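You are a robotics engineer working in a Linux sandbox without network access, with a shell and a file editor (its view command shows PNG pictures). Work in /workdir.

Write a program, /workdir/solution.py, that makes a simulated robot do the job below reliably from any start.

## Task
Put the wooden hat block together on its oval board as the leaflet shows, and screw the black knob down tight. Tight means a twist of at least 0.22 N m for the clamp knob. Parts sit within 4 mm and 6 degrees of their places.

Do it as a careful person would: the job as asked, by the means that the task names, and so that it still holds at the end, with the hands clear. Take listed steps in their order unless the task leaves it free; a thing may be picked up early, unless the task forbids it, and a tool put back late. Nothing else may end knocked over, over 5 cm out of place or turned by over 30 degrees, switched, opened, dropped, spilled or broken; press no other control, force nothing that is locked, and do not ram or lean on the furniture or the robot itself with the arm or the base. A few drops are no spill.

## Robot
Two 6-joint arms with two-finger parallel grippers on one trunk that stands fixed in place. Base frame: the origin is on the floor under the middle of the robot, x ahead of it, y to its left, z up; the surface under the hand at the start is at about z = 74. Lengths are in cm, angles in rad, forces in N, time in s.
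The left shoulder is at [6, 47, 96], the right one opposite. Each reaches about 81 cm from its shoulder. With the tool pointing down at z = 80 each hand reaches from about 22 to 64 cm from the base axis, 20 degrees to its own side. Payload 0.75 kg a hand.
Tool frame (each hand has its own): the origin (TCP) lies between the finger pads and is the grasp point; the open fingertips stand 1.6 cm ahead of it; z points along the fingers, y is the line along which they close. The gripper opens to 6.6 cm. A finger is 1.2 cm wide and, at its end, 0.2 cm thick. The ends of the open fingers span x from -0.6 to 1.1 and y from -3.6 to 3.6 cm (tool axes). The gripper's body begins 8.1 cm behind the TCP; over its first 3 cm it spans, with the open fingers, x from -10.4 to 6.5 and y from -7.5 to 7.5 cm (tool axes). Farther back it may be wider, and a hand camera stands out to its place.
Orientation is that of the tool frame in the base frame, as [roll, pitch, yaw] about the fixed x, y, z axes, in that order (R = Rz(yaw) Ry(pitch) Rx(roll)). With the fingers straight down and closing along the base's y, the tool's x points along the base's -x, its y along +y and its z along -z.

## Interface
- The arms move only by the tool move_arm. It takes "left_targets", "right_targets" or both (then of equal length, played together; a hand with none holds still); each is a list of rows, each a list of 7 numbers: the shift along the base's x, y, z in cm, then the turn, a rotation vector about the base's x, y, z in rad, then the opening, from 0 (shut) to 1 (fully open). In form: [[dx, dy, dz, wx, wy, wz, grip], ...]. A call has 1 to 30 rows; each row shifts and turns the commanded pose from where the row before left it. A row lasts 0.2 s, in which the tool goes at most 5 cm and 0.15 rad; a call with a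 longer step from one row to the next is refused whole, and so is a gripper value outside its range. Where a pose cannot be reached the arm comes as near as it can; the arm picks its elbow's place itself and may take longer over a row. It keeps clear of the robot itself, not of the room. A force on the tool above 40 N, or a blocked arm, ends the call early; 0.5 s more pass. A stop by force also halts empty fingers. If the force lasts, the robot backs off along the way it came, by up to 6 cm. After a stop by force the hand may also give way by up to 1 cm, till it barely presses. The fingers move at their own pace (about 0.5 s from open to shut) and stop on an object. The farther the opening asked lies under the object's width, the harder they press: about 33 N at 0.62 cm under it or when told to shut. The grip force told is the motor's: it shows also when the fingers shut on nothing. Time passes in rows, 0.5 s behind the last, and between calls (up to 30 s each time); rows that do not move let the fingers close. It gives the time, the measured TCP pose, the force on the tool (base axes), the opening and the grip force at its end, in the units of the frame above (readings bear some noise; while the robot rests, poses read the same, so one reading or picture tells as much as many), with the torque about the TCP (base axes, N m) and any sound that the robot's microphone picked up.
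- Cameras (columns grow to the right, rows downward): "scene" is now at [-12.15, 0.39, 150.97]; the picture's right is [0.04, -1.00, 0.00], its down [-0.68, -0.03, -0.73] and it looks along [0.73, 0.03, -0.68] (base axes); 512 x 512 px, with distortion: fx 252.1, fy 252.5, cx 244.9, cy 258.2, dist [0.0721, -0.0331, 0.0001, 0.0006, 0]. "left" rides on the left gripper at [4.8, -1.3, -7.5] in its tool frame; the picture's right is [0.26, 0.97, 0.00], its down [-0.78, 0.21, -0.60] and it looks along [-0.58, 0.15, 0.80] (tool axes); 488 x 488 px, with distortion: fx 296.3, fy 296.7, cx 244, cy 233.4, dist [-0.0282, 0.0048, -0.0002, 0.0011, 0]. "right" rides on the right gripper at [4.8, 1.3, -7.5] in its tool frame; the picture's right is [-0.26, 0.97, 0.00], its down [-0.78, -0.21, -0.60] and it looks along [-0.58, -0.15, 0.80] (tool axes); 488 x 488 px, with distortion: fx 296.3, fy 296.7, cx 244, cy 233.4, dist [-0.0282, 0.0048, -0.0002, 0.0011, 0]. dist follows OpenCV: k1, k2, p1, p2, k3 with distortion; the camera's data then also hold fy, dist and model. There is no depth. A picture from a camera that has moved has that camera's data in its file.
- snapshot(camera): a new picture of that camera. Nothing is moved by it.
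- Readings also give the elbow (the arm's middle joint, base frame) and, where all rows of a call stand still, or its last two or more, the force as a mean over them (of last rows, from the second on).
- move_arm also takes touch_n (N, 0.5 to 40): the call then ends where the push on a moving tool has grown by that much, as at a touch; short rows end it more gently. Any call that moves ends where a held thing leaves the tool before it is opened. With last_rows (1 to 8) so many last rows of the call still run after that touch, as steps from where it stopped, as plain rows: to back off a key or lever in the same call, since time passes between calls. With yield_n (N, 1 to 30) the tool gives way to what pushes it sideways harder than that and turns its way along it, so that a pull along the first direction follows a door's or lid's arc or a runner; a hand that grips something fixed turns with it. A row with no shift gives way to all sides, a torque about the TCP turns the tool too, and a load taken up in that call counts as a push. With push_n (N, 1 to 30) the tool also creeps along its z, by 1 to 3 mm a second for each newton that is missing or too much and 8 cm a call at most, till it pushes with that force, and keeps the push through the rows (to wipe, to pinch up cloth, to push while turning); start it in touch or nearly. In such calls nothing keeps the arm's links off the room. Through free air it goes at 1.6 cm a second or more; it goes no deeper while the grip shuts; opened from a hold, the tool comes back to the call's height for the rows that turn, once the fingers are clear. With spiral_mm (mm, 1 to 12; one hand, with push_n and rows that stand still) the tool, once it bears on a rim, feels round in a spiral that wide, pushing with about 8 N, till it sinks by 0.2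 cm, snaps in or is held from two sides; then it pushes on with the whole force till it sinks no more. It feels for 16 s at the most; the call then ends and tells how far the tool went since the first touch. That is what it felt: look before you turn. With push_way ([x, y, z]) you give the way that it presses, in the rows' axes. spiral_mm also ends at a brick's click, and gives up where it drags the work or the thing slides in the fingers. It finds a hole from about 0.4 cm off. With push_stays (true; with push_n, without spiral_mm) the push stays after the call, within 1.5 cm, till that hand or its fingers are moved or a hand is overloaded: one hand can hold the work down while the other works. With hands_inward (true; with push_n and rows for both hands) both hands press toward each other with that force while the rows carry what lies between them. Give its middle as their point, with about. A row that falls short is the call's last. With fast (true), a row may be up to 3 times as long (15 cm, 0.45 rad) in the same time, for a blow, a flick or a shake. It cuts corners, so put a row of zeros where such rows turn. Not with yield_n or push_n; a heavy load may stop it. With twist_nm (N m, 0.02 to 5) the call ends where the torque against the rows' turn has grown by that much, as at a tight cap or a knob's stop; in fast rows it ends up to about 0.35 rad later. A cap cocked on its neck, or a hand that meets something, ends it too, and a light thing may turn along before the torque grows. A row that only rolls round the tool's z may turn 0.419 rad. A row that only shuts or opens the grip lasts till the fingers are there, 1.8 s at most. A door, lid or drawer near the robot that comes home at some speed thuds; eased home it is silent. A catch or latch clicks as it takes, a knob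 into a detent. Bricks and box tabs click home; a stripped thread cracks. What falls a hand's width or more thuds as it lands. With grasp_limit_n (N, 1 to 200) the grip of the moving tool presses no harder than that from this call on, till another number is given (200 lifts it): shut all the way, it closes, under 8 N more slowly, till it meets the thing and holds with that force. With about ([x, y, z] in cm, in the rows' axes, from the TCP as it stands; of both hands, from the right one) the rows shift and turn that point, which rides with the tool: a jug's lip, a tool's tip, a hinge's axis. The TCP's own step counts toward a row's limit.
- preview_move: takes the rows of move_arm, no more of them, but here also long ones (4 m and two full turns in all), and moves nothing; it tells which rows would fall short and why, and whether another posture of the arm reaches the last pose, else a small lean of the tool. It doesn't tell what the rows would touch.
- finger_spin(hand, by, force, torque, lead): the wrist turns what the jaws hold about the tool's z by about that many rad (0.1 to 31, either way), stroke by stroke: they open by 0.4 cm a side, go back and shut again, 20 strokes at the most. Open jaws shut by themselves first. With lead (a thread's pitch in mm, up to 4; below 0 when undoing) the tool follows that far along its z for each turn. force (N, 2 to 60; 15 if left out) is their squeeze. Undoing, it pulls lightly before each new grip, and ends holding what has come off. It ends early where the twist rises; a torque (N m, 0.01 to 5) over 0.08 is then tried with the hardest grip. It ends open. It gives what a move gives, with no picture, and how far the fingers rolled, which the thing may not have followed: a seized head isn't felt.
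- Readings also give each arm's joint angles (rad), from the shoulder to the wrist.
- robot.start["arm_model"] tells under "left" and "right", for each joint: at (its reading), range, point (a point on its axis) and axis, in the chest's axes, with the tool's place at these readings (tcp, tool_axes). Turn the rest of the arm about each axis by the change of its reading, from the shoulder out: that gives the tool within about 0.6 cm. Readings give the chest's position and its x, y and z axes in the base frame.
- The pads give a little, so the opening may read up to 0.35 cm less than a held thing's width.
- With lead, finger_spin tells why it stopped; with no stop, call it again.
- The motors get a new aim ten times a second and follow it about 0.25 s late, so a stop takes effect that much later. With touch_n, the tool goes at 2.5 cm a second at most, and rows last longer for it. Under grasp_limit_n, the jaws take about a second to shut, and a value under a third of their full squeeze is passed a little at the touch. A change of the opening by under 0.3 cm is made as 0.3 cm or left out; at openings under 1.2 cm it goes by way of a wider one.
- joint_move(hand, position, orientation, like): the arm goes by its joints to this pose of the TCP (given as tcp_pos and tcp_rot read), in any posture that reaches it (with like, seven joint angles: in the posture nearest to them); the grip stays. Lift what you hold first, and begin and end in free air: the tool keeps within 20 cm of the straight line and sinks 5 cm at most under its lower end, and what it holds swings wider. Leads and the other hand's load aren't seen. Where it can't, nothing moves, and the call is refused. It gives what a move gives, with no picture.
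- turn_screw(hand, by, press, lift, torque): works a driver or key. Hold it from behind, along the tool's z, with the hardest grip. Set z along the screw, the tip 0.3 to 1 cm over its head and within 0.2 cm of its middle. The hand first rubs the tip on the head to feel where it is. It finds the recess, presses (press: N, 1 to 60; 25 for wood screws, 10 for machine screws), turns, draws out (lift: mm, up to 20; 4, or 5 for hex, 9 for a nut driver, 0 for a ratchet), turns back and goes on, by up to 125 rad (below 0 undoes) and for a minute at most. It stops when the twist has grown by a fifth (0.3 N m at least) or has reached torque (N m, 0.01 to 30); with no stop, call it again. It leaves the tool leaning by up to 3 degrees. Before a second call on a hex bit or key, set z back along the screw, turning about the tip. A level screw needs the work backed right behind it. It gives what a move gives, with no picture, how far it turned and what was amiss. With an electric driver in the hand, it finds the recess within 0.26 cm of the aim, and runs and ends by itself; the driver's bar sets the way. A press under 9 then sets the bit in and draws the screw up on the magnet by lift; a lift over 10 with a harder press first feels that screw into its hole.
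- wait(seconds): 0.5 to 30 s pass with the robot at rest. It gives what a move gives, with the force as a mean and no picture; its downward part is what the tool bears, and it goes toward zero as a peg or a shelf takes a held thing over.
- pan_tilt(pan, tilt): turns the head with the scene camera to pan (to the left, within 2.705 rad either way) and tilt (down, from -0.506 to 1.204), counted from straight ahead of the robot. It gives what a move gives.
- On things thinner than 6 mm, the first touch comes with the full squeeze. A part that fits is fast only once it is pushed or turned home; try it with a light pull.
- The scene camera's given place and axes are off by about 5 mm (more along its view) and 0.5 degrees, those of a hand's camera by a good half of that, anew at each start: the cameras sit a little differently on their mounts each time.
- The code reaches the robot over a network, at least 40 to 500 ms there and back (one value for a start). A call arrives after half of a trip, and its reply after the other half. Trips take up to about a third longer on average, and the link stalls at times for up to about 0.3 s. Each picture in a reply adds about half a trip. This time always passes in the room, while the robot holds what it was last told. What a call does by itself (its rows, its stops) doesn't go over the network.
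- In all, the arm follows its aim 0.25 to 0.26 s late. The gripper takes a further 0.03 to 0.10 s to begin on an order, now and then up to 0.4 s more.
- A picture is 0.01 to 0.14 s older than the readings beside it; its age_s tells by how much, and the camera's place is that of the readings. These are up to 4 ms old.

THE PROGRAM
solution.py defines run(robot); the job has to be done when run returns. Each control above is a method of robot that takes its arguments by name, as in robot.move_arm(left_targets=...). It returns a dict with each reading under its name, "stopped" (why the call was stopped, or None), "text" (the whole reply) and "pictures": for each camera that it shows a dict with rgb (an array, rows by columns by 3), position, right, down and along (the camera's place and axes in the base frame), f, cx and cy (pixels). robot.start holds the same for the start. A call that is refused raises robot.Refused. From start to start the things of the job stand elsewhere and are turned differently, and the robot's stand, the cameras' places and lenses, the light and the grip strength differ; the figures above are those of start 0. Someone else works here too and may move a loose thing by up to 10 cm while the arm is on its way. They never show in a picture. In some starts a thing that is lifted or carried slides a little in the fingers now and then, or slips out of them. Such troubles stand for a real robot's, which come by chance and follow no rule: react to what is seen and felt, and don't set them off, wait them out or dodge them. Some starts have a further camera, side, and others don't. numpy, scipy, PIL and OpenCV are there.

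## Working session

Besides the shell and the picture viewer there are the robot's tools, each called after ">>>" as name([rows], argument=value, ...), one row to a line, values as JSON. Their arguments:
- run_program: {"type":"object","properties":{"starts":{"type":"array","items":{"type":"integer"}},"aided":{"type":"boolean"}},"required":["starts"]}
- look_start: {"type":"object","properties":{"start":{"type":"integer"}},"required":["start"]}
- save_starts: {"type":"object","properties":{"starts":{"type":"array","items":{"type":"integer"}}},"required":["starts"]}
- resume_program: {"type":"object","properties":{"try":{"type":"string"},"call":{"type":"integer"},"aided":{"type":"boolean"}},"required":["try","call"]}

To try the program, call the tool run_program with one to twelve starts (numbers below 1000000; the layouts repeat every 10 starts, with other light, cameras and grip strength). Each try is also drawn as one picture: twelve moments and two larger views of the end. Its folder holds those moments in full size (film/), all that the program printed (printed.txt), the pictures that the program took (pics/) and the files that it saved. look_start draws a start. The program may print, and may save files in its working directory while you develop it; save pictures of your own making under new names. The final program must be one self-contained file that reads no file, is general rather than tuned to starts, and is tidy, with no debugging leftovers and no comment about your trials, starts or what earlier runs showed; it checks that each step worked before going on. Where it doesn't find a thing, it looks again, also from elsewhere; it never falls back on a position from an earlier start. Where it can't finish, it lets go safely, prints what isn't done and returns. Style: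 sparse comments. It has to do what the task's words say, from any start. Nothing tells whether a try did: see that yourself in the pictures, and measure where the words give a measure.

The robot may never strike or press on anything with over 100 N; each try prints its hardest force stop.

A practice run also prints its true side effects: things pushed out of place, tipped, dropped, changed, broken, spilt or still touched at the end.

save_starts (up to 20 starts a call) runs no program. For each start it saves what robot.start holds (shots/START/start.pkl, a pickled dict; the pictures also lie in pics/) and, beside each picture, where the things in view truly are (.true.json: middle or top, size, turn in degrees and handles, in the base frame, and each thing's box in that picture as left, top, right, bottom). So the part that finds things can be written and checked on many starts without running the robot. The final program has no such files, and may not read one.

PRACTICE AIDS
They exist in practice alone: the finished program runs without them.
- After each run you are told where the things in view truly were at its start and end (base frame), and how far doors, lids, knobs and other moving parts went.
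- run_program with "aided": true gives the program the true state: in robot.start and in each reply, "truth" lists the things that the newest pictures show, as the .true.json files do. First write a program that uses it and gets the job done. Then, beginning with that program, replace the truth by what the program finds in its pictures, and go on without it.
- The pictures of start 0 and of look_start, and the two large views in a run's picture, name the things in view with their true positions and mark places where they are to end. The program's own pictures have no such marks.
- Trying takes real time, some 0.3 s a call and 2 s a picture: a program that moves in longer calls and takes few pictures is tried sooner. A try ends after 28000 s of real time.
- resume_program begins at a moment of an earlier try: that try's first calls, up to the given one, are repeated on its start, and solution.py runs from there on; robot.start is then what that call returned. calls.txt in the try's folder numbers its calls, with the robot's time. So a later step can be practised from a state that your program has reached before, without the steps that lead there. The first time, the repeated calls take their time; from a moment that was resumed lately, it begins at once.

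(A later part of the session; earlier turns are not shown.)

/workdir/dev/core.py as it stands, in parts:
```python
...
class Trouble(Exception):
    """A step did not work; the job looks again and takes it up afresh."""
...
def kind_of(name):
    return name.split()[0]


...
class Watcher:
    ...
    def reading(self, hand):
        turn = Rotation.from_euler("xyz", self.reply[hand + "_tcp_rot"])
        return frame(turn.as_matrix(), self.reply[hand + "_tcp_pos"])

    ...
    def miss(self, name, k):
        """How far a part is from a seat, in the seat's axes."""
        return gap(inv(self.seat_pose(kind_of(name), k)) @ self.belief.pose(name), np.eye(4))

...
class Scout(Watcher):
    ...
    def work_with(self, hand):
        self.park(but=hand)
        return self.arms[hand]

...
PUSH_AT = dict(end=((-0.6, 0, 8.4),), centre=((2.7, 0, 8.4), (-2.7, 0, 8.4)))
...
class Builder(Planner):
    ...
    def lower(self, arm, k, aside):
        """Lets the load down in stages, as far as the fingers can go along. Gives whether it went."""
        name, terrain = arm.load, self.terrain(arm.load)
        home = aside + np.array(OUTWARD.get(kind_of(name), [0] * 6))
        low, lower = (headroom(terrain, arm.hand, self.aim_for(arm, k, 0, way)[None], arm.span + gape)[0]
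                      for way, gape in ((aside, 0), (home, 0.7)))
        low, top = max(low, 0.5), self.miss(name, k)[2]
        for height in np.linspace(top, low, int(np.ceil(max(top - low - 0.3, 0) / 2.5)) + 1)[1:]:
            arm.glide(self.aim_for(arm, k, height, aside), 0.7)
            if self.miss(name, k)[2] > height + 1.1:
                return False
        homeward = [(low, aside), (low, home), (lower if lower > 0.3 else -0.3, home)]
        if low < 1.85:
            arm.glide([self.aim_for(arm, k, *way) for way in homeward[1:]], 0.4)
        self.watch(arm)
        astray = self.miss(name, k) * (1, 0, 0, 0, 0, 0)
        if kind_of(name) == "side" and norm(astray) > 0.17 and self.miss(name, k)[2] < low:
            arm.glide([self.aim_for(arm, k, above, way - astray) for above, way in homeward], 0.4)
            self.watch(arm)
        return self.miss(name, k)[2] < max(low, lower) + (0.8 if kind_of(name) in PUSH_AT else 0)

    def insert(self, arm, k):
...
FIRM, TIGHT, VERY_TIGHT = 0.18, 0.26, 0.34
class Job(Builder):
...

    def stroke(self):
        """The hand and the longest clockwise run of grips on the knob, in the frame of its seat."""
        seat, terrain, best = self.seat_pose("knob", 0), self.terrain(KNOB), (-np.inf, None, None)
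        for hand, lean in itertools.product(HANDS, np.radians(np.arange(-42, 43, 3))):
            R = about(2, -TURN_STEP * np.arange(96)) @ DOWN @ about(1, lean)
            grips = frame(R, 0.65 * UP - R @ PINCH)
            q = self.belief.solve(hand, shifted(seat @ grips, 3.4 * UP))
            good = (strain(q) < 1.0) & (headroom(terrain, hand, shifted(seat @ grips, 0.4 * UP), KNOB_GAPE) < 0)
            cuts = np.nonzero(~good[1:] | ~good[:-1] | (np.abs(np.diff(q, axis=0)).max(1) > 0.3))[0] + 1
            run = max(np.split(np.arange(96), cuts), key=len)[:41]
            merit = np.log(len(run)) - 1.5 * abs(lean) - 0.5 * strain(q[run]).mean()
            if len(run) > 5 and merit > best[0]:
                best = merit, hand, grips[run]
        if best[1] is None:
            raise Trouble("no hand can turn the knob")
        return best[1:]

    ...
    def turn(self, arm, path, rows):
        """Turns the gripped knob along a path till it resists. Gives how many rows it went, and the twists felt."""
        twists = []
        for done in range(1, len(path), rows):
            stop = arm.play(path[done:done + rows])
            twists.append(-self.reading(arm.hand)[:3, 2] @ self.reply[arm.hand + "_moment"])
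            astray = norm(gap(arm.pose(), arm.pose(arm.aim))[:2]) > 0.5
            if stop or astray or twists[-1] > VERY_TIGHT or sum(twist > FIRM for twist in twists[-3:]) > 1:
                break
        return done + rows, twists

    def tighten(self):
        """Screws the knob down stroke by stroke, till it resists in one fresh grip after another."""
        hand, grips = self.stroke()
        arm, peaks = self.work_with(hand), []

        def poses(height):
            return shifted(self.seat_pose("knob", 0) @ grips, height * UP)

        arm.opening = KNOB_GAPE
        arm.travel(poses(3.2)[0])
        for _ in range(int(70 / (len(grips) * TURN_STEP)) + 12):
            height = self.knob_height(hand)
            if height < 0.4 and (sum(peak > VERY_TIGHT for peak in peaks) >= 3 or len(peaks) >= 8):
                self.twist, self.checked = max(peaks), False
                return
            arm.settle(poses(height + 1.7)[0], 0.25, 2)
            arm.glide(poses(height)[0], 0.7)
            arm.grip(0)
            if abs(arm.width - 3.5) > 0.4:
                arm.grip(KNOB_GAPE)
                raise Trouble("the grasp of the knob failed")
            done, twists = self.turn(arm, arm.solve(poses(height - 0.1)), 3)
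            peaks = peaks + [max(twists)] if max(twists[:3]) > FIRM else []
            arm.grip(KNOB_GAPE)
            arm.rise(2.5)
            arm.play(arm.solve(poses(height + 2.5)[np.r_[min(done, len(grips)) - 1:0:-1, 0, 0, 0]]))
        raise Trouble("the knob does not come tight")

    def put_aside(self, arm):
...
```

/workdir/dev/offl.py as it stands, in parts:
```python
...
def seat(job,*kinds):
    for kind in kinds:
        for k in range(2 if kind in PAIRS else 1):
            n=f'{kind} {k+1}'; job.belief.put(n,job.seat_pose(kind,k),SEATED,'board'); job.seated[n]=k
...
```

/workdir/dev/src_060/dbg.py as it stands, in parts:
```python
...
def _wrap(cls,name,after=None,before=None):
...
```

```bash
cd /workdir/dev; cat src/dbg.py; cat mock.py; cat res.py; cat build.py
```

```text
import pickle as _pk, os as _os, time as _tm, traceback as _tb, functools as _ft, sys as _sys
np.set_printoptions(precision=3, suppress=True, linewidth=200)
_NAMES={'block board':'board','long brim piece':'long','short brim piece':'short','crown side piece':'side','crown end piece':'end','centre block':'centre','dark crease bar':'bar','clamp knob':'knob'}
_S=dict(n=0,log=[],job=None,truth=None,t0=_tm.time(),t=0)
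def _slim(r):
    r=dict(r)
    if r.get('pictures'): r['pictures']={c:{**p,'rgb':cv2.imencode('.jpg',np.asarray(p['rgb'],np.uint8),[1,98,cv2.IMWRITE_JPEG_SAMPLING_FACTOR,cv2.IMWRITE_JPEG_SAMPLING_FACTOR_444])[1]} for c,p in r['pictures'].items()}
    return r
class _Rec:
    def __init__(s,r): s._r=r; s.start=r.start; s.Refused=r.Refused; _S['log'].append(('start',{},dict(r.start)))
    def __getattr__(s,n):
        if n.startswith('_'): raise AttributeError(n)
        def f(**k):
            _S['n']+=1
            try: r=getattr(s._r,n)(**k)
            except s.Refused as e:
                _S['log'].append((n,k,str(e))); _p('REFUSED',n,e); raise
            _S['log'].append((n,k,_slim(r))); _S['t']=r.get('time_s',_S['t'])
            if r.get('truth'): _S['truth']=r['truth']
            extra=[l[:200] for l in r['text'].split('\n') if l.strip() and not l.startswith(('left_','right_','chest','head','time')) and 'joints allow' not in l and n!='snapshot']
            extra=[l for l in extra if not l.startswith(('stops so far','stopped in'))]
            if r.get('stopped') or extra: _p('NOTE',n,(r.get('stopped') or '')[:100],extra[:4])
            return r
        return f
_LOG=open('log.txt','w') if __name__!='core' else None
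def _p(*a): print('%4d %6.1f'%(_S['n'],_S['t']),*a,file=_LOG,flush=True)
def _P(*a): _p(*a); print(_S['n'],*a)
def _f(m): return '(%.2f %.2f %.2f | %.1f %.1f %.1f)'%(*m[:3],*np.degrees(m[3:]))
def _xy(T): return '(%.1f %.1f %.1f %.0f)'%(*T[:3,3],np.degrees(np.arctan2(T[1,0],T[0,0])))
def _wrap(cls,name,after=None,before=None):
    if not hasattr(cls,name): return
    old=getattr(cls,name)
    def new(s,*a,**k):
        if before: before(s,*a,**k)
        r=old(s,*a,**k)
        if after: after(s,r,*a,**k)
        return r
    setattr(cls,name,new)
def _keep(job,shot,tag):
    _S.setdefault('views',[]).append((_S['n'],tag,shot.camera,copy.copy(job.belief).__dict__|dict(P=job.belief.P.astype(np.float32),slot=dict(job.belief.slot),local=dict(job.belief.local),carrier=dict(job.belief.carrier),joints=dict(job.belief.joints),offsets={h:v.copy() for h,v in job.belief.offsets.items()}),dict(job.gains)))
_fit=fit
def fit(belief,shot,names,widest=10.0):
    r=_fit(belief,shot,names,widest); _S['shares']=r[1]; return r
def _sh(): return ' '.join('%s:%.2f/%d'%(n.replace(' ',''),*v) for n,v in _S.get('shares',{}).items())
_wrap(Job,'observe',lambda s,r,shot,names,*a:(_keep(s,shot,'observe'),_p('  observe',shot.camera[:5],_sh(),'AMISS %s'%r[1] if r[1] else '')))
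_wrap(Job,'look',lambda s,r,c:_S.update(shot=r))
_wrap(Job,'inspect',lambda s,r,shot,name:(_keep(s,shot,'inspect'),_p('  inspect',name,_xy(s.belief.pose(name)))))
def _survey(s,r,*a):
    _keep(s,_S['shot'],'survey'); _p('survey',' '.join(n.replace(' ','')+_xy(s.belief.pose(n)) for n in bodies(s.belief) if n not in s.seated and s.belief.carrier[n] is None),'LOST %s'%s.lost() if s.lost() else '')
_wrap(Job,'survey',_survey)
_wrap(Job,'calibrate',lambda s,r,h:_p('calibrated',h,s.belief.offsets[h][:9],'sd',np.sqrt(np.diag(s.belief.P))[s.belief.slot[h]][:9],'mount',_f(gap(s.belief.local[h+' camera'],s.mounts[h]))))
def _appr(s,r,name,k,aside):
    r=r[0]; G=GRASPS[kind_of(name)][0][r[2]]
    _p('PICK',name,k,'aside' if aside else '','%.2f'%r[0],r[1],'at',apply(G,PINCH).round(1),'lean %.0f'%np.degrees(np.arcsin(G[2,0])),_xy(s.belief.pose(name)),'' if r[3] is None else 'stop '+_xy(r[3]))
_wrap(Job,'approach',_appr)
def _tmiss(s,name,k):
    tr=_S['truth'] or []; P=lambda t:frame(about(2,np.radians(t['yaw'])),[*t['centre'][:2],t['foot_top_z'][0]])
    b=[t for t in tr if t['name']=='block board']; ps=[t for t in tr if _NAMES.get(t['name'])==kind_of(name)]
    if not b or not ps: return 'T?'
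    B=frame(P(b[0])[:3,:3],[*b[0]['centre'][:2],74.2])
    if (B[:3,0]@s.belief.pose('board')[:3,0])<0: B=B@frame(about(2,np.pi))
    ms=[(gap(inv(B@seats_of(kind_of(name))[k])@P(t),np.eye(4)),t) for t in ps]; m,t=min(ms,key=lambda m:norm(m[0][:3]))
    if kind_of(name) in('centre','bar'): m[5]=(m[5]+np.pi/2)%np.pi-np.pi/2
    return 'T(%.2f %.2f %.2f | tilt %s yaw %.0f)'%(*m[:3],t.get('tilt'),np.degrees(m[5]))
_wrap(Job,'gauge',lambda s,r,shot,name,k,*a:(_keep(s,shot,'gauge'),_p('GAUGE',name,r,_f(s.miss(name,k)) if name in s.belief.local else '',_tmiss(s,name,k),_sh())))
_wrap(Job,'gather',lambda s,r,shot,*a:_keep(s,shot,'gather'))
_wrap(Job,'audit',lambda s,r,*a:_p('AUDIT',a,s.faults,' '.join(n.replace(' ','')+_f(s.miss(n,j)) for n,j in s.seated.items())))
_wrap(Job,'hunt',None,lambda s,n:_P('HUNT',n))
_wrap(Job,'spread',None,lambda s,d:_P('SPREAD',d))
_wrap(Job,'push_down',None,lambda s,n:_P('PUSH',n))
_wrap(Job,'dislodge',lambda s,r,n:_P('DISLODGED',_trs(s,n)),lambda s,n:_P('DISLODGE',n,_core(s,n),'flick' if s.flick(kind_of(n),s.belief.pose(n),s.terrain(n)) else 'drag'))
_wrap(Arm,'feel_about',lambda s,r:_p('FELT',_f(gap(s.pose(),s.pose(s.aim)))))
import builtins as _bi
def print(*a,**k):
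    e=_sys.exc_info()[1]
    if not k and e is not None and not isinstance(e,Trouble) and str(a[0]).startswith('Taking'): _p('EXC',_tb.format_exc()[-1200:])
    _bi.print(*a,**k)
_wrap(Job,'find_board',lambda s,r,shot:_p('FOUND BOARD',_xy(s.belief.pose('board'))))
_wrap(Job,'stroke',lambda s,r:_p('STROKE',r[0],len(r[1]),'lean %.0f'%np.degrees(np.arccos(-r[1][0,2,2]))))
_wrap(Job,'knob_height',lambda s,r,h:_p('KNOB est %.2f'%r,_tr('knob'),_tr('bar'),_f(s.miss(KNOB,0))))
_wrap(Job,'turn',lambda s,r,arm,*a:_p('TURN',r[0],np.round(r[1],2),'w',arm.width,s.reply[arm.hand+'_grasp_force'],_f(gap(arm.pose(),arm.pose(arm.aim)))))
_Trouble_init=Trouble.__init__
def _ti(s,*a):
    _Trouble_init(s,*a); j=_S.get('job')
    _p('TROUBLE',a,[f.name for f in _tb.extract_stack() if f.name not in('new','_ti')][-7:],[(arm.load,_xy(j.belief.pose(arm.load)),arm.width) for arm in j.arms.values() if arm.load] if j else '')
Trouble.__init__=_ti
def _watch(s,r,arm):
    n=arm.load; k=min((0,1),key=lambda k:norm(s.miss(n,k)))
    _p('  held',n,'w %.2f'%arm.width,'in hand',_f(gap(s.belief.local[n],_S.get('held',s.belief.local[n]))),'slack',_f(s.belief.offsets[arm.hand][9:]),r,'miss',_f(s.miss(n,k)) if norm(s.miss(n,k)[:2])<5 else '')
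_wrap(Job,'watch',_watch,lambda s,arm:_S.update(held=s.belief.local[arm.load].copy()))
_wrap(Arm,'settle',lambda s,r,goal,*a:_p('  settle',_S['n']-_S['n0'],_f(gap(s.pose(),goal)),'lag',(s.lag*1000).round()),lambda s,*a:_S.update(n0=_S['n']))
_wrap(Arm,'glide',lambda s,r,goal,*a,**k:_p('  glide',_f(gap(s.pose(),np.reshape(goal,(-1,4,4))[-1])),'F',s.job.reply[s.hand+'_force']))
_wrap(Arm,'rise',lambda s,r,*a:_p('  rise',_f(gap(s.pose(),s.pose(s.aim))),'lag',(s.lag*1000).round()))
_wrap(Arm,'grip',lambda s,r,o,**k:_p('  grip %.2f -> %.2f'%(o,s.width),s.job.reply[s.hand+'_grasp_force']))
def _pack(v):
    if isinstance(v,Shot): return {'__shot__':{**v.__dict__,'image':cv2.imencode('.jpg',(v.image*.8+.5).clip(0,255).astype(np.uint8),[1,97,cv2.IMWRITE_JPEG_SAMPLING_FACTOR,cv2.IMWRITE_JPEG_SAMPLING_FACTOR_444])[1]}}
    if type(v) is dict: return {k:_pack(x) for k,x in v.items()}
    if type(v) in (list,tuple): return type(v)(_pack(x) for x in v)
    return v
def _unpack(v):
    if type(v) is dict and '__shot__' in v:
        s=Shot.__new__(Shot); s.__dict__.update(v['__shot__']); s.image=cv2.imdecode(s.image,1).astype(np.float32)/np.float32(.8); return s
    if type(v) is dict: return {k:_unpack(x) for k,x in v.items()}
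    if type(v) in (list,tuple): return type(v)(_unpack(x) for x in v)
    return v
def _dump(s,file,**more):
    d={**s.__dict__,'robot':None,'reply':{k:v for k,v in s.reply.items() if k!='pictures'},'belief':s.belief.__dict__,
       'arms':{h:{k:v for k,v in a.__dict__.items() if k!='job'} for h,a in s.arms.items()},**more}
    d['lenses']={h:copy.copy(x) for h,x in s.lenses.items()}
    for x in d['lenses'].values(): x.image=x.image[:8,:8]
    try: _pk.dump(_pack(d),open(file%_S['n'],'wb'))
    except Exception as e: _p('NO CHECKPOINT',e)
def _core(s,name):
    if name not in s.belief.local: return ''
    T=s.belief.pose(name); P=apply(T,SHAPES[kind_of(name)].A)
    return 'core %s tilt %.0f yaw %.0f'%(((P.min(0)+P.max(0))/2).round(1),np.degrees(np.arccos(np.clip(T[2,2],-1,1))),np.degrees(np.arctan2(T[1,0],T[0,0])))
def _trs(s,name):
    ts=[t for t in (_S['truth'] or []) if _NAMES.get(t['name'])==kind_of(name)]
    return ' '.join('T%s tilt %s yaw %s'%(t['centre'],t.get('tilt'),t['yaw']) for t in ts)
_wrap(Job,'spot',lambda s,r,shot,name,at:(_keep(s,shot,'spot'),_p('SPOT',name,r,_core(s,name),_trs(s,name))),lambda s,shot,name,at:_dump(s,'sp_%d.pkl',args=(shot,name,at),truth=_S['truth']))
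def _checkpoint(s,*a):
    _S['job']=s; _dump(s,'cp_%d.pkl'); _p('CHECKPOINT',a,'real %.0f'%(_tm.time()-_S['t0']))
_wrap(Job,'advance',None,_checkpoint)
def _restore(robot,blob,n):
    job=Job.__new__(Job); job.__dict__.update(_unpack(_pk.loads(blob))); job.robot=robot
    b=Belief(); b.__dict__.update(job.belief); job.belief=b
    for h,d in list(job.arms.items()):
        a=Arm.__new__(Arm); a.sense=np.zeros(6); a.halted=False; a.__dict__.update(d); a.job=job; job.arms[h]=a
    for s in (job.scene,job.scene_before): s is None or s.__dict__.setdefault('gain',job.gains['scene'])
    job.__dict__.setdefault('suspects',[]); job.__dict__.setdefault('shunted',collections.Counter()); _S['n']=_S['base']=n; _S['job']=job; return job
def _tr(word):
    return [(t['foot_top_z'][0],t['yaw']) for t in (_S['truth'] or []) if word in t['name']]
_main=run
def run(robot):
    try: _main(_Rec(robot))
    except Exception: print(''.join(l for l in _tb.format_exc().splitlines(True) if 'in new' not in l and 'r=old' not in l and '^^' not in l)[-900:])
    finally:
        _P('END t %.0f'%_S['t'],'real %.0f cpu %.0f'%(_tm.time()-_S['t0'],_tm.process_time()))
        _pk.dump(dict(log=_S['log'],views=_S.get('views',[]),base=_S.get('base',0)),open('log.pkl','wb'))
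import sys; sys.path.insert(0,'/workdir/dev')
from plansim import *
import core, traceback
def mock(job):
    job.rows=0; job.looks=0; job.out=[]
    def call(control,**k):
        for h,arm in job.arms.items():
            if h+'_targets' in k:
                job.rows+=len(k[h+'_targets'])+2.5; job.belief.joints[h]=arm.aim.copy()
                w=arm.opening if arm.opening>0 else job.want
                job.reply[h+'_grip_width']=w
        job.reply.update(stopped=None,text=''); return job.reply
    job.reply=dict(job.reply); job.call=call
    def look(c): job.looks+=1; return 1
    job.look=look; job.observe=lambda shot,names,*a:(set(names),set()); job.inspect=lambda *a:None
    job.watch=lambda arm:(look(0),1)[1]; job.survey=lambda *a:(look(0),job.park()); job.calibrate=job.calibrated.add
    def gauge(shot,name,k,*a):
        job.belief.put(name,job.seat_pose(kind_of(name),k),SEATED,'board'); return True
    job.gauge=gauge
    P=job.pick
    def pick(name,plan,above):
        job.want=GRASPS[kind_of(name)][1][plan.grasp]-.1
        if plan.stop is not None: job.out.append('%s(%.0f %.0f)>(%.0f %.0f)'%(name,*job.belief.pose(name)[:2,3],*plan.stop[:2,3]))
        return P(name,plan,above)
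    job.pick=pick
    def turn(arm,path,rows):
        arm.play(path[1:]); job.out.append('%s/%d'%(arm.hand[0],len(path))) if not getattr(job,'t0',0) else 0; job.t0=1; return len(path),[.5]
    job.turn=turn
    def ti(s,*a):
        job.out.append('!%s %s'%(a[0],[f.name for f in traceback.extract_stack()][-5:-1]))
    Trouble.__init__=ti
def perturb(job,a):
    rng=np.random.default_rng(int(a))
    for n in PARTS:
        for _ in range(20):
            T=job.belief.pose(n); T=shifted(frame(about(2,rng.normal(0,.4))@T[:3,:3],T[:3,3]),np.r_[rng.uniform(-5,5,2),0])
            sk=apply(T,SHAPES[kind_of(n)].skin)
            if job.terrain(n).shortfall(sk*(1,1,0)+TABLE*UP,np.zeros(len(sk)),1)<.1 and job.on_table(sk[:,:2],1).all() and min(norm(T[:2,3]-s[:2]) for s in SHOULDERS.values())<74:
                job.belief.put(n,T,RESTING); break
if __name__=='__main__':
  core.print=lambda *a:None
  for a in sys.argv[1:]:
    start=int(a)%10; job=world(start); mock(job); t=time.time()
    if int(a)>=100: perturb(job,a)
    job.clear_view(); job.work()
    print(a,'robot %.0fs'%(job.rows*.2),'looks',job.looks,'cpu %.0fs'%(time.time()-t),'OK' if job.twist else 'FAIL',list(dict.fromkeys(job.out)),flush=True)
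"""res.py CODE RUN:CALL [RUN:CALL ...]"""
import sys,base64,subprocess,zlib,pickle
code=sys.argv[1]; blobs=[]
for a in sys.argv[2:]:
    run,n=a.split(':'); raw=open(f'/workdir/runs/{run}/cp_{n}.pkl','rb').read(); r=pickle.loads(raw)['reply']
    blobs.append((r['left_tcp_pos']+r['right_tcp_pos']+[r['time_s']],int(n),base64.b64encode(zlib.compress(raw)).decode()))
body=''.join('    '+l+'\n' for l in code.split('\n'))
open('/tmp/xr.py','w').write(f"import base64 as _b64, zlib as _zl\n_BLOBS={blobs!r}\ndef _main(robot):\n    r=robot.start; _,n,blob=min(_BLOBS,key=lambda b:norm(np.subtract(b[0],[*r['left_tcp_pos'],*r['right_tcp_pos'],r['time_s']])))\n    job=_restore(robot,_zl.decompress(_b64.b64decode(blob)),n)\n{body}")
subprocess.run(['python','/workdir/dev/build.py','dbg','/tmp/xr.py']); print(len(open('/workdir/solution.py').read()))
import sys,glob
src=''.join(open(f).read() for f in sorted(glob.glob('/workdir/dev/src/[0-9]_*.py')))
open('/workdir/dev/core.py','w').write(src)
mode=sys.argv[1] if len(sys.argv)>1 else None
if mode=='final': open('/workdir/solution.py','w').write(src)
elif mode: open('/workdir/solution.py','w').write(src+'\n\n'+open('/workdir/dev/src/dbg.py').read()+''.join('\n\n'+open(f).read() for f in sys.argv[2:]))
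```

```bash
cd /workdir; ls runs | tail -20; ls runs/062_start32 | head -40; grep -n "STROKE\|TURN\|KNOB\|TROUBLE" runs/062_start32/log.txt | cut -c1-220 | tail -90
```

```text
054_start26
055_start17
056_start17
057_start3
058_start0
059_start14
060_start30
060_start31
060_start32
060_start33
060_start34
060_start35
060_start36
060_start37
060_start38
060_start39
060_start41
060_start47
062_start32
063_start34
calls.txt
cp_1007.pkl
cp_1011.pkl
cp_331.pkl
cp_397.pkl
cp_436.pkl
cp_535.pkl
cp_539.pkl
cp_566.pkl
cp_571.pkl
cp_600.pkl
film
film.png
log.pkl
log.txt
pics
printed.txt
solution.py
206: 527 1021.5 TROUBLE ('the crease bar does not go in',) ['<module>', 'run', '_main', 'work', 'advance', 'step', 'insert'] [('bar 1', '(48.4 0.8 89.1 179)', 4.66)]
292: 603 1184.6 STROKE left 16 lean 27
294: 605 1190.8 KNOB est 0.81 [(86.9, -134.0)] [(84.2, 179.0)] (0.03 -0.01 0.81 | -0.2 0.3 149.6)
298: 613 1203.2 TURN 16 [-0.06 -0.   -0.04 -0.01 -0.03] w 3.45 21.5 (0.04 0.10 -0.20 | 0.4 -0.5 0.4)
302: 617 1210.5 KNOB est 0.77 [(86.9, 109.0)] [(84.2, 179.0)] (0.03 -0.02 0.77 | -0.3 0.5 149.6)
306: 625 1223.0 TURN 16 [ 0.04 -0.03 -0.05 -0.03  0.01] w 3.47 21.3 (0.06 0.14 0.17 | 0.1 -0.2 0.6)
310: 630 1231.5 KNOB est 0.73 [(86.9, -6.0)] [(84.2, 179.0)] (0.02 -0.02 0.73 | -0.3 0.6 149.7)
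314: 639 1247.1 TURN 16 [-0.01 -0.05  0.04  0.01  0.01] w 3.43 20.8 (-0.06 0.02 -0.19 | 0.3 -0.4 0.3)
318: 643 1254.3 KNOB est 0.69 [(86.8, -121.0)] [(84.2, 179.0)] (0.02 -0.02 0.69 | -0.3 0.6 149.8)
322: 652 1270.4 TURN 16 [-0.01 -0.04  0.04  0.    0.04] w 3.5 21.1 (-0.03 0.29 -0.48 | 1.1 -0.5 0.9)
326: 656 1277.4 KNOB est 0.64 [(86.8, 122.0)] [(84.2, 179.0)] (0.02 -0.03 0.64 | -0.4 0.7 149.9)
330: 664 1289.7 TURN 16 [ 0.04  0.04 -0.03 -0.01 -0.05] w 3.47 21.4 (-0.01 0.07 -0.03 | 0.3 -0.7 0.4)
334: 668 1297.0 KNOB est 0.61 [(86.7, 6.0)] [(84.2, 179.0)] (0.02 -0.03 0.61 | -0.4 0.7 149.9)
338: 676 1309.2 TURN 16 [ 0.05  0.02 -0.03 -0.05 -0.02] w 3.49 20.5 (0.04 0.11 -0.09 | 0.2 -0.9 0.6)
342: 680 1316.5 KNOB est 0.58 [(86.7, -111.0)] [(84.2, 179.0)] (0.02 -0.03 0.58 | -0.3 0.8 149.8)
346: 688 1328.7 TURN 16 [0.02 0.08 0.02 0.11 0.09] w 3.45 20.6 (-0.02 0.02 0.19 | -0.3 -0.7 1.2)
350: 692 1336.0 KNOB est 0.53 [(86.7, 134.0)] [(84.2, 179.0)] (0.02 -0.03 0.53 | -0.4 0.8 149.8)
354: 700 1348.5 TURN 16 [-0.05  0.05 -0.01  0.05  0.01] w 3.45 21.4 (-0.01 -0.02 0.23 | 0.0 -0.9 0.7)
358: 704 1355.7 KNOB est 0.50 [(86.6, 18.0)] [(84.2, 179.0)] (0.02 -0.03 0.50 | -0.4 0.8 149.9)
362: 712 1368.0 TURN 16 [-0.01 -0.01 -0.01  0.01 -0.  ] w 3.47 21.1 (-0.04 -0.04 -0.06 | 0.0 -0.8 0.4)
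366: 716 1375.2 KNOB est 0.45 [(86.6, -97.0)] [(84.2, 179.0)] (0.02 -0.03 0.45 | -0.4 0.9 149.9)
370: 724 1387.9 TURN 16 [-0.05 -0.    0.01  0.08  0.03] w 3.45 20.5 (-0.07 0.06 -0.32 | 0.5 -0.6 0.7)
374: 728 1395.2 KNOB est 0.42 [(86.5, 147.0)] [(84.2, 179.0)] (0.01 -0.04 0.42 | -0.4 0.9 150.0)
378: 737 1411.1 TURN 16 [-0.02 -0.07 -0.03  0.02 -0.06] w 3.5 21.3 (-0.01 0.00 -0.03 | -0.3 -0.5 0.7)
382: 741 1418.4 KNOB est 0.38 [(86.5, 31.0)] [(84.2, 179.0)] (0.01 -0.04 0.38 | -0.4 0.9 150.0)
386: 749 1430.6 TURN 16 [-0.05 -0.03 -0.07  0.01  0.01] w 3.47 21.1 (-0.03 -0.07 0.15 | -0.3 -0.6 0.5)
390: 753 1437.9 KNOB est 0.34 [(86.5, -85.0)] [(84.2, 179.0)] (0.01 -0.04 0.34 | -0.4 0.9 150.0)
394: 762 1453.5 TURN 16 [-0.08 -0.03 -0.05 -0.06 -0.01] w 3.47 20.6 (-0.12 0.18 -0.21 | 0.5 -0.6 1.0)
398: 766 1460.8 KNOB est 0.30 [(86.4, 157.0)] [(84.2, 179.0)] (0.01 -0.04 0.30 | -0.4 0.9 150.1)
402: 774 1473.2 TURN 16 [ 0.01  0.02  0.   -0.02 -0.04] w 3.47 20.9 (-0.02 -0.05 0.27 | -0.1 -0.6 0.7)
406: 778 1480.4 KNOB est 0.26 [(86.4, 41.0)] [(84.2, 179.0)] (0.01 -0.04 0.26 | -0.4 0.9 150.1)
410: 786 1492.8 TURN 16 [-0.13 -0.09 -0.02  0.05 -0.08] w 3.43 21.0 (-0.04 -0.02 0.26 | 0.1 -0.6 0.8)
414: 790 1500.3 KNOB est 0.22 [(86.3, -75.0)] [(84.2, 179.0)] (0.01 -0.04 0.22 | -0.4 0.9 150.1)
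418: 798 1512.7 TURN 16 [-0.09  0.03 -0.06 -0.02  0.03] w 3.47 20.4 (0.01 0.05 0.34 | -0.3 -0.5 1.2)
422: 802 1520.0 KNOB est 0.18 [(86.3, 174.0)] [(84.2, 179.0)] (0.01 -0.04 0.18 | -0.4 1.0 150.1)
426: 811 1535.5 TURN 16 [-0.06  0.   -0.05 -0.04 -0.1 ] w 3.43 21.0 (0.02 0.12 0.08 | 0.1 -0.7 0.9)
430: 815 1542.6 KNOB est 0.14 [(86.3, 61.0)] [(84.2, 178.0)] (0.01 -0.04 0.14 | -0.4 1.0 150.1)
434: 824 1558.2 TURN 16 [-0.03 -0.04 -0.03 -0.03 -0.08] w 3.45 20.1 (0.04 0.40 -0.21 | 0.6 -0.5 1.8)
438: 828 1565.3 KNOB est 0.10 [(86.2, -44.0)] [(84.2, 178.0)] (0.01 -0.04 0.10 | -0.4 1.0 150.2)
442: 836 1577.7 TURN 16 [-0.02 -0.01 -0.08  0.13  0.23] w 3.52 20.6 (-0.11 0.07 -0.10 | 0.6 0.2 3.2)
446: 840 1584.8 KNOB est 0.07 [(86.2, -147.0)] [(84.2, 178.0)] (0.01 -0.04 0.07 | -0.4 1.0 150.2)
450: 845 1594.2 TURN 7 [0.27 0.21] w 3.23 20.3 (-0.84 0.54 -0.24 | -0.1 0.9 2.1)
454: 849 1599.2 KNOB est 0.07 [(86.2, -151.0)] [(84.2, 178.0)] (0.01 -0.05 0.07 | -0.4 1.0 150.2)
458: 855 1611.2 TURN 7 [0.27 0.16] w 3.43 20.6 (-0.43 0.27 -0.07 | 0.1 0.4 1.6)
462: 859 1616.3 KNOB est 0.07 [(86.2, -152.0)] [(84.2, 178.0)] (0.01 -0.05 0.07 | -0.4 1.0 150.2)
466: 864 1625.0 TURN 7 [0.22 0.22] w 3.32 17.8 (-0.81 0.52 0.14 | 0.6 1.2 2.3)
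470: 868 1630.3 KNOB est 0.08 [(86.2, -152.0)] [(84.2, 178.0)] (0.01 -0.05 0.08 | -0.4 1.1 150.2)
474: 873 1639.2 TURN 7 [0.28 0.29] w 3.42 20.7 (-0.51 0.32 -0.23 | 0.1 1.1 2.4)
478: 877 1644.3 KNOB est 0.08 [(86.2, -160.0)] [(84.2, 178.0)] (0.01 -0.05 0.08 | -0.4 1.1 150.2)
482: 884 1655.5 TURN 13 [0.12 0.14 0.13 0.02] w 3.47 20.9 (-0.12 0.66 0.07 | 0.6 0.3 1.9)
486: 888 1661.8 KNOB est 0.08 [(86.2, -161.0)] [(84.2, 178.0)] (0.01 -0.05 0.08 | -0.4 1.1 150.2)
490: 895 1672.8 TURN 13 [0.08 0.11 0.11 0.25] w 3.42 20.0 (-0.17 0.75 0.14 | 0.6 0.8 3.0)
494: 899 1679.1 KNOB est 0.08 [(86.2, -161.0)] [(84.2, 178.0)] (0.01 -0.05 0.08 | -0.4 1.0 150.2)
498: 906 1690.2 TURN 13 [0.1  0.09 0.12 0.22] w 3.42 19.4 (-0.13 0.72 0.12 | 0.9 0.9 2.8)
502: 910 1696.5 KNOB est 0.07 [(86.2, -162.0)] [(84.2, 178.0)] (0.01 -0.05 0.07 | -0.4 1.0 150.2)
506: 916 1708.5 TURN 7 [0.08 0.19] w 3.4 20.9 (-0.53 0.30 -0.20 | -0.0 0.4 1.9)
510: 920 1713.6 KNOB est 0.07 [(86.2, -164.0)] [(84.2, 178.0)] (0.02 -0.05 0.07 | -0.4 1.0 150.2)
514: 925 1722.3 TURN 7 [0.07 0.12] w 3.37 18.6 (-0.60 0.35 -0.20 | 0.1 0.5 1.6)
518: 929 1727.4 KNOB est 0.07 [(86.2, -164.0)] [(84.2, 178.0)] (0.02 -0.05 0.07 | -0.4 1.0 150.2)
522: 935 1737.5 TURN 10 [0.08 0.18 0.2 ] w 3.43 19.7 (-0.44 0.63 -0.23 | 0.3 0.9 2.7)
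526: 939 1743.2 KNOB est 0.08 [(86.2, -180.0)] [(84.2, 178.0)] (0.02 -0.05 0.08 | -0.4 1.1 150.2)
530: 945 1753.2 TURN 10 [0.13 0.14 0.25] w 3.42 20.3 (-0.43 0.60 -0.26 | 0.0 0.9 2.9)
534: 949 1758.9 KNOB est 0.08 [(86.2, 180.0)] [(84.2, 178.0)] (0.02 -0.05 0.08 | -0.4 1.0 150.3)
538: 953 1766.6 TURN 4 [0.22] w 3.42 20.7 (-0.71 0.08 -0.21 | -0.4 0.6 1.4)
542: 957 1771.0 KNOB est 0.08 [(86.2, 178.0)] [(84.2, 178.0)] (0.02 -0.05 0.08 | -0.4 1.0 150.3)
546: 963 1781.0 TURN 10 [0.14 0.11 0.23] w 3.42 20.2 (-0.38 0.54 -0.24 | 0.0 0.5 2.9)
550: 967 1786.7 KNOB est 0.08 [(86.2, 176.0)] [(84.2, 178.0)] (0.02 -0.05 0.08 | -0.4 1.1 150.3)
554: 973 1796.7 TURN 10 [0.08 0.09 0.19] w 3.42 21.2 (-0.44 0.64 -0.07 | 0.3 0.3 2.3)
558: 977 1802.7 KNOB est 0.08 [(86.2, 176.0)] [(84.2, 178.0)] (0.02 -0.05 0.08 | -0.4 1.1 150.3)
562: 983 1812.7 TURN 10 [0.04 0.08 0.23] w 3.42 20.7 (-0.43 0.62 0.11 | 0.0 0.4 2.6)
566: 987 1818.3 KNOB est 0.08 [(86.2, 176.0)] [(84.2, 178.0)] (0.02 -0.05 0.08 | -0.4 1.1 150.3)
570: 993 1828.5 TURN 10 [0.1  0.1  0.21] w 3.42 21.1 (-0.42 0.62 0.09 | 0.2 0.5 2.6)
574: 997 1834.1 KNOB est 0.08 [(86.2, 176.0)] [(84.2, 178.0)] (0.02 -0.05 0.08 | -0.4 1.1 150.3)
578:1003 1844.2 TURN 10 [0.08 0.14 0.19] w 3.42 20.3 (-0.44 0.62 0.09 | 0.3 0.4 2.6)
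582:1007 1849.9 KNOB est 0.07 [(86.2, 176.0)] [(84.2, 178.0)] (0.02 -0.05 0.07 | -0.4 1.1 150.3)
```

```bash
cd /workdir; python dev/build.py final; for r in 063_start34 $(ls runs | grep "^036"); do echo == $r; grep "STROKE" runs/$r/log.txt | tail -1; grep "TURN\|KNOB" runs/$r/log.txt | tail -11 | sed 's/^ *[0-9]* *[0-9.]* //' | cut -c1-130 | awk '/KNOB/{print $1,$3,$4,$5; next}{print}' ; done 2>/dev/null | head -170
```

```text
== 063_start34
 482 1034.7 STROKE left 17 lean 21
KNOB 0.11 [(86.3, 0.0)]
TURN 19 [ 0.08 -0.01 -0.11 -0.12  0.09  0.12] w 3.42 33.0 (0.02 0.18 -0.28 | 0.4 0.4 -0.1)
KNOB 0.08 [(86.2, -124.0)]
TURN 16 [0.07 0.13 0.11 0.15 0.46] w 3.47 33.2 (0.07 0.35 -0.25 | 0.6 1.4 1.7)
KNOB 0.05 [(86.2, 118.0)]
TURN 4 [0.49] w 3.46 33.8 (-0.18 0.04 -0.29 | -0.4 0.7 3.1)
KNOB 0.05 [(86.2, 101.0)]
TURN 4 [0.59] w 3.44 32.9 (-0.10 0.08 -0.25 | -0.4 0.4 3.4)
KNOB 0.04 [(86.2, 98.0)]
TURN 4 [0.52] w 3.44 32.9 (0.09 0.05 -0.25 | -0.3 0.2 3.6)
KNOB 0.04 [(86.2, 97.0)]
== 036_start14
 657 1351.7 STROKE left 17 lean 18
KNOB 0.15 [(86.3, 150.0)]
TURN 19 [-0.02  0.05  0.05  0.   -0.03 -0.09] w 3.48 25.9 (-0.32 -0.36 0.37 | 1.2 -0.4 0.2)
KNOB 0.10 [(86.2, 27.0)]
TURN 16 [-0.11 -0.04  0.05  0.05  0.45] w 3.46 26.1 (-0.29 -0.18 0.35 | 1.2 0.5 3.4)
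KNOB 0.07 [(86.2, -85.0)]
TURN 4 [0.41] w 3.43 25.1 (-0.27 -0.06 0.13 | -0.7 0.5 2.5)
KNOB 0.06 [(86.2, -85.0)]
TURN 7 [0.3  0.41] w 3.46 25.5 (-0.22 -0.06 0.00 | -0.6 0.7 3.0)
KNOB 0.07 [(86.2, -86.0)]
TURN 4 [0.36] w 3.43 25.2 (-0.06 -0.12 0.00 | -0.5 0.2 2.3)
KNOB 0.07 [(86.2, -86.0)]
== 036_start18
 488  974.5 STROKE left 41 lean 0
KNOB 0.13 [(86.2, 165.0)]
TURN 7 [0.24 0.21] w 3.5 22.4 (0.00 0.26 -0.06 | 0.3 0.3 1.8)
KNOB 0.12 [(86.2, 165.0)]
TURN 7 [0.23 0.29] w 3.5 23.3 (0.07 0.35 -0.09 | 0.2 0.3 2.2)
KNOB 0.12 [(86.2, 165.0)]
TURN 7 [0.26 0.18] w 3.47 23.3 (0.21 0.65 -0.06 | 0.4 0.3 1.7)
KNOB 0.13 [(86.2, 164.0)]
TURN 7 [0.24 0.2 ] w 3.47 22.4 (0.15 0.60 -0.10 | 0.4 0.2 1.6)
KNOB 0.12 [(86.2, 164.0)]
TURN 7 [0.28 0.19] w 3.47 22.8 (0.16 0.63 -0.03 | 0.2 0.1 1.3)
KNOB 0.12 [(86.2, 164.0)]
== 036_start20
 536 1162.1 STROKE left 41 lean 0
KNOB 0.35 [(86.4, 2.0)]
TURN 43 [ 0.02  0.07  0.05  0.06  0.08  0.06  0.02  0.08  0.05  0.02  0.04  0.04 -0.    0.04] w 3.44 28.8 (-0.14 -0.07 0.15 | 0.4 
KNOB 0.24 [(86.3, 51.0)]
TURN 43 [0.05 0.04 0.07 0.08 0.09 0.07 0.05 0.07 0.03 0.04 0.11 0.02 0.13 0.21] w 3.44 29.3 (-0.24 -0.03 -0.23 | 0.4 -0.1 1.3)
KNOB 0.13 [(86.2, 103.0)]
TURN 4 [0.51] w 3.46 28.9 (-0.08 0.01 0.16 | -0.0 -0.2 3.4)
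KNOB 0.12 [(86.2, 89.0)]
TURN 4 [0.37] w 3.44 28.5 (-0.08 -0.02 0.08 | 0.0 0.1 2.0)
KNOB 0.12 [(86.2, 85.0)]
TURN 4 [0.34] w 3.44 28.8 (-0.06 -0.01 0.05 | -0.2 -0.1 2.1)
KNOB 0.13 [(86.2, 85.0)]
== 036_start21
 458 1043.3 STROKE left 16 lean 18
KNOB 0.18 [(86.2, 121.0)]
TURN 16 [0.08 0.08 0.06 0.09 0.21] w 3.43 31.1 (0.04 0.11 -0.31 | -0.8 0.3 0.8)
KNOB 0.11 [(86.2, 3.0)]
TURN 10 [0.17 0.2  0.22] w 3.43 29.6 (-0.05 0.05 -0.26 | -0.4 0.3 1.0)
KNOB 0.12 [(86.2, -50.0)]
TURN 7 [0.32 0.37] w 3.46 30.9 (-0.18 0.11 -0.29 | 0.2 0.5 2.1)
KNOB 0.11 [(86.2, -92.0)]
TURN 4 [0.43] w 3.43 30.1 (-0.10 0.03 -0.26 | -0.2 0.5 2.5)
KNOB 0.11 [(86.2, -92.0)]
TURN 4 [0.36] w 3.43 29.5 (0.04 -0.02 -0.25 | -0.2 0.3 2.3)
KNOB 0.11 [(86.2, -92.0)]
== 036_start22
 452  941.9 STROKE left 41 lean 0
KNOB 0.36 [(86.4, 156.0)]
TURN 43 [0.1  0.   0.04 0.04 0.06 0.09 0.05 0.03 0.04 0.05 0.06 0.06 0.08 0.05] w 3.48 27.3 (-0.03 0.06 0.15 | 0.2 -0.0 0.5)
KNOB 0.25 [(86.3, -154.0)]
TURN 43 [0.03 0.06 0.13 0.01 0.11 0.04 0.03 0.07 0.04 0.04 0.03 0.06 0.13 0.18] w 3.48 27.1 (-0.08 0.06 0.15 | 0.3 0.2 1.4)
KNOB 0.15 [(86.2, -101.0)]
TURN 4 [0.45] w 3.44 27.3 (-0.01 0.04 0.02 | -0.1 0.2 2.8)
KNOB 0.13 [(86.2, -115.0)]
TURN 4 [0.46] w 3.44 26.0 (0.02 0.03 -0.04 | -0.2 -0.1 2.6)
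KNOB 0.13 [(86.2, -115.0)]
TURN 4 [0.42] w 3.44 25.8 (-0.00 0.08 -0.02 | -0.2 -0.1 2.7)
KNOB 0.13 [(86.2, -115.0)]
== 036_start23
 463  931.1 STROKE left 17 lean 15
KNOB 0.21 [(86.3, -162.0)]
TURN 19 [-0.06 -0.01  0.03  0.07 -0.02  0.  ] w 3.47 31.7 (0.01 0.25 -0.43 | 0.5 -0.6 1.5)
KNOB 0.16 [(86.3, 75.0)]
TURN 19 [-0.02  0.   -0.02  0.01  0.01 -0.04] w 3.43 32.3 (-0.01 0.09 0.00 | 0.4 -0.6 0.7)
KNOB 0.12 [(86.2, -48.0)]
TURN 13 [-0.05 -0.05  0.2   0.36] w 3.44 32.3 (-0.23 0.58 -0.28 | 0.9 0.9 3.1)
KNOB 0.10 [(86.2, -119.0)]
TURN 4 [0.48] w 3.44 31.0 (-0.10 0.08 -0.25 | -0.8 0.4 3.4)
KNOB 0.10 [(86.2, -119.0)]
TURN 4 [0.51] w 3.44 32.2 (0.01 0.10 0.30 | -1.1 -0.2 3.4)
KNOB 0.10 [(86.2, -120.0)]
== 036_start24
 427  899.5 STROKE right 41 lean 0
KNOB 0.29 [(86.4, -59.0)]
TURN 43 [ 0.06 -0.01  0.04  0.01  0.04  0.07  0.02  0.05  0.05  0.02  0.02  0.07  0.05  0.02] w 3.48 30.4 (0.02 0.05 0.01 | -0.1 0
KNOB 0.18 [(86.3, -7.0)]
TURN 43 [0.05 0.06 0.03 0.02 0.02 0.02 0.02 0.06 0.04 0.09 0.04 0.01 0.08 0.11] w 3.48 30.0 (-0.00 -0.02 0.18 | 0.1 0.5 0.2)
KNOB 0.08 [(86.2, 46.0)]
TURN 4 [0.39] w 3.44 29.7 (0.02 -0.13 0.01 | -0.2 0.1 2.3)
KNOB 0.07 [(86.2, 28.0)]
TURN 4 [0.37] w 3.49 30.2 (0.04 -0.14 -0.04 | -0.1 0.3 2.3)
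KNOB 0.07 [(86.2, 20.0)]
TURN 4 [0.36] w 3.49 29.6 (0.05 -0.14 0.09 | -0.1 0.1 2.4)
KNOB 0.07 [(86.2, 19.0)]
== 036_start25
 582 1172.1 STROKE left 19 lean 12
KNOB 0.13 [(86.2, -123.0)]
TURN 16 [-0.06  0.01  0.    0.24  0.27] w 3.5 25.7 (-0.06 0.14 -0.16 | 0.5 0.5 1.2)
KNOB 0.09 [(86.2, 139.0)]
TURN 7 [0.34 0.32] w 3.46 24.7 (0.34 -0.10 0.47 | -0.1 -0.2 2.1)
KNOB 0.10 [(86.2, 138.0)]
TURN 4 [0.35] w 3.5 24.8 (0.24 0.02 0.16 | 0.0 0.3 2.5)
KNOB 0.09 [(86.2, 137.0)]
TURN 4 [0.38] w 3.47 25.5 (0.51 0.12 0.54 | -0.7 -0.6 2.9)
KNOB 0.09 [(86.2, 137.0)]
TURN 4 [0.39] w 3.5 25.0 (0.34 0.08 -0.11 | -0.1 0.2 2.5)
KNOB 0.10 [(86.2, 137.0)]
== 036_start26
== 036_start27
== 036_start28
 563 1397.4 STROKE left 41 lean 0
KNOB 0.09 [(86.2, 164.0)]
TURN 7 [0.3  0.31] w 3.53 19.9 (0.15 0.25 0.13 | 0.1 0.3 2.3)
KNOB 0.08 [(86.2, 163.0)]
TURN 7 [0.32 0.33] w 3.53 19.6 (0.07 0.13 0.09 | 0.0 0.1 2.3)
KNOB 0.09 [(86.2, 163.0)]
TURN 7 [0.32 0.38] w 3.53 19.7 (0.08 0.14 0.28 | -0.3 -0.2 2.4)
KNOB 0.08 [(86.2, 162.0)]
TURN 4 [0.39] w 3.47 19.5 (0.03 0.11 0.12 | 0.1 -0.1 2.6)
KNOB 0.08 [(86.2, 162.0)]
TURN 7 [0.31 0.31] w 3.53 20.3 (0.12 0.24 0.18 | 0.0 -0.0 2.8)
KNOB 0.09 [(86.2, 161.0)]
== 036_start29
 824 1675.2 STROKE left 41 lean 0
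KNOB 0.30 [(86.4, -178.0)]
TURN 43 [0.08 0.02 0.07 0.04 0.03 0.1  0.09 0.1  0.06 0.07 0.07 0.04 0.05 0.01] w 3.44 32.8 (-0.12 -0.01 0.12 | -0.2 0.0 0.5)
KNOB 0.19 [(86.3, -127.0)]
TURN 43 [ 0.06  0.01  0.06  0.02  0.05  0.03  0.04  0.04  0.09  0.02 -0.    0.05  0.1   0.17] w 3.44 32.8 (-0.04 -0.03 0.19 | -0.3
KNOB 0.09 [(86.2, -75.0)]
TURN 4 [0.41] w 3.44 32.6 (-0.08 0.02 0.17 | -0.3 0.2 2.7)
KNOB 0.07 [(86.2, -89.0)]
TURN 4 [0.46] w 3.46 33.5 (-0.09 0.02 0.33 | -0.3 0.3 3.6)
KNOB 0.07 [(86.2, -99.0)]
TURN 4 [0.41] w 3.46 32.0 (-0.10 0.05 0.32 | -0.5 0.3 3.0)
KNOB 0.08 [(86.2, -99.0)]
```

```bash
cd /workdir/dev; cat ed.py; cat > /tmp/e1.py <<'EOF'
import sys; sys.path.insert(0,'/workdir/dev')
p='/workdir/dev/src/4_job.py'; s=open(p).read()
def sub(a,b):
    global s
    assert s.count(a)==1,(s.count(a),a); s=s.replace(a,b)
sub('''        return self.miss(name, k)[2] < max(low, lower) + (0.8 if kind_of(name) in PUSH_AT else 0)
''','''        allowance = 0.8 if kind_of(name) in PUSH_AT else 0.3 if lower > 0.3 else 0
        return self.miss(name, k)[2] < max(low, lower) + allowance
''')
sub('''    def stroke(self):
        """The hand and the longest clockwise run of grips on the knob, in the frame of its seat."""
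''','''    def stroke(self, steps):
        """The hand and a clockwise run of up to so many grips on the knob, in the frame of its seat."""
''')
sub('''            run = max(np.split(np.arange(96), cuts), key=len)[:41]
''','''            run = max(np.split(np.arange(96), cuts), key=len)
            run = run[max(0, len(run) - steps) // 2:][:steps]
''')
sub('''            twists.append(-self.reading(arm.hand)[:3, 2] @ self.reply[arm.hand + "_moment"])
''','''            axis = self.reading(arm.hand)[:3, 2]
            twists.append(axis @ self.reply[arm.hand + "_moment"] / axis[2])
''')
sub('''    def tighten(self):
        """Screws the knob down stroke by stroke, till it resists in one fresh grip after another."""
        hand, grips = self.stroke()
        arm, peaks = self.work_with(hand), []
''','''    def screw(self, steps):
        """Turns the knob stroke by stroke, till it resists in one fresh grip after another. Gives their twists."""
        hand, grips = self.stroke(steps)
        arm, peaks = self.work_with(hand), [0]
''')
sub('''            if height < 0.4 and (sum(peak > VERY_TIGHT for peak in peaks) >= 3 or len(peaks) >= 8):
                self.twist, self.checked = max(peaks), False
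                return
''','''            if min(peaks[-3:]) > VERY_TIGHT or min(peaks[-5:]) > FIRM:
                break
''')
sub('''            peaks = peaks + [max(twists)] if max(twists[:3]) > FIRM else []
''','''            peaks.append(max(twists[:3]) if height < 0.4 else 0)
''')
sub('''        raise Trouble("the knob does not come tight")
''','''        if height > 0.4:
            raise Trouble("the knob does not go down")
        return peaks

    def tighten(self):
        """Runs the knob down in long strokes. Unless it is then surely tight, short and more upright ones follow."""
        peaks = self.screw(41)
        if min(peaks[-3:]) <= VERY_TIGHT:
            peaks += self.screw(8)
        self.twist, self.checked = max(peaks), False
''')
open(p,'w').write(s)
p='/workdir/dev/src/dbg.py'; s=open(p).read()
sub("_wrap(Job,'stroke',lambda s,r:","_wrap(Job,'stroke',lambda s,r,*a:")
open(p,'w').write(s)
EOF
python /tmp/e1.py; python build.py; awk 'length>120' core.py | wc -l; sed -n '/    def turn(self/,/    def put_aside/p' src/4_job.py
```

```text
B,V,M,J,D=('/workdir/dev/src/'+f for f in ('1_base.py','2_vision.py','3_motion.py','4_job.py','dbg.py'))
def sub(path, old, new, n=1):
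    s=open(path).read(); assert s.count(old)==n,(path,old,s.count(old)); open(path,'w').write(s.replace(old,new))
def between(path,a,b,new):
    s=open(path).read(); i=s.index(a); j=s.index(b,i); open(path,'w').write(s[:i]+new+s[j:])
0
    def turn(self, arm, path, rows):
        """Turns the gripped knob along a path till it resists. Gives how many rows it went, and the twists felt."""
        twists = []
        for done in range(1, len(path), rows):
            stop = arm.play(path[done:done + rows])
            axis = self.reading(arm.hand)[:3, 2]
            twists.append(axis @ self.reply[arm.hand + "_moment"] / axis[2])
            astray = norm(gap(arm.pose(), arm.pose(arm.aim))[:2]) > 0.5
            if stop or astray or twists[-1] > VERY_TIGHT or sum(twist > FIRM for twist in twists[-3:]) > 1:
                break
        return done + rows, twists

    def screw(self, steps):
        """Turns the knob stroke by stroke, till it resists in one fresh grip after another. Gives their twists."""
        hand, grips = self.stroke(steps)
        arm, peaks = self.work_with(hand), [0]

        def poses(height):
            return shifted(self.seat_pose("knob", 0) @ grips, height * UP)

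        arm.opening = KNOB_GAPE
        arm.travel(poses(3.2)[0])
        for _ in range(int(70 / (len(grips) * TURN_STEP)) + 12):
            height = self.knob_height(hand)
            if min(peaks[-3:]) > VERY_TIGHT or min(peaks[-5:]) > FIRM:
                break
            arm.settle(poses(height + 1.7)[0], 0.25, 2)
            arm.glide(poses(height)[0], 0.7)
            arm.grip(0)
            if abs(arm.width - 3.5) > 0.4:
                arm.grip(KNOB_GAPE)
                raise Trouble("the grasp of the knob failed")
            done, twists = self.turn(arm, arm.solve(poses(height - 0.1)), 3)
            peaks.append(max(twists[:3]) if height < 0.4 else 0)
            arm.grip(KNOB_GAPE)
            arm.rise(2.5)
            arm.play(arm.solve(poses(height + 2.5)[np.r_[min(done, len(grips)) - 1:0:-1, 0, 0, 0]]))
        if height > 0.4:
            raise Trouble("the knob does not go down")
        return peaks

    def tighten(self):
        """Runs the knob down in long strokes. Unless it is then surely tight, short and more upright ones follow."""
        peaks = self.screw(41)
        if min(peaks[-3:]) <= VERY_TIGHT:
            peaks += self.screw(8)
        self.twist, self.checked = max(peaks), False

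    def put_aside(self, arm):
```

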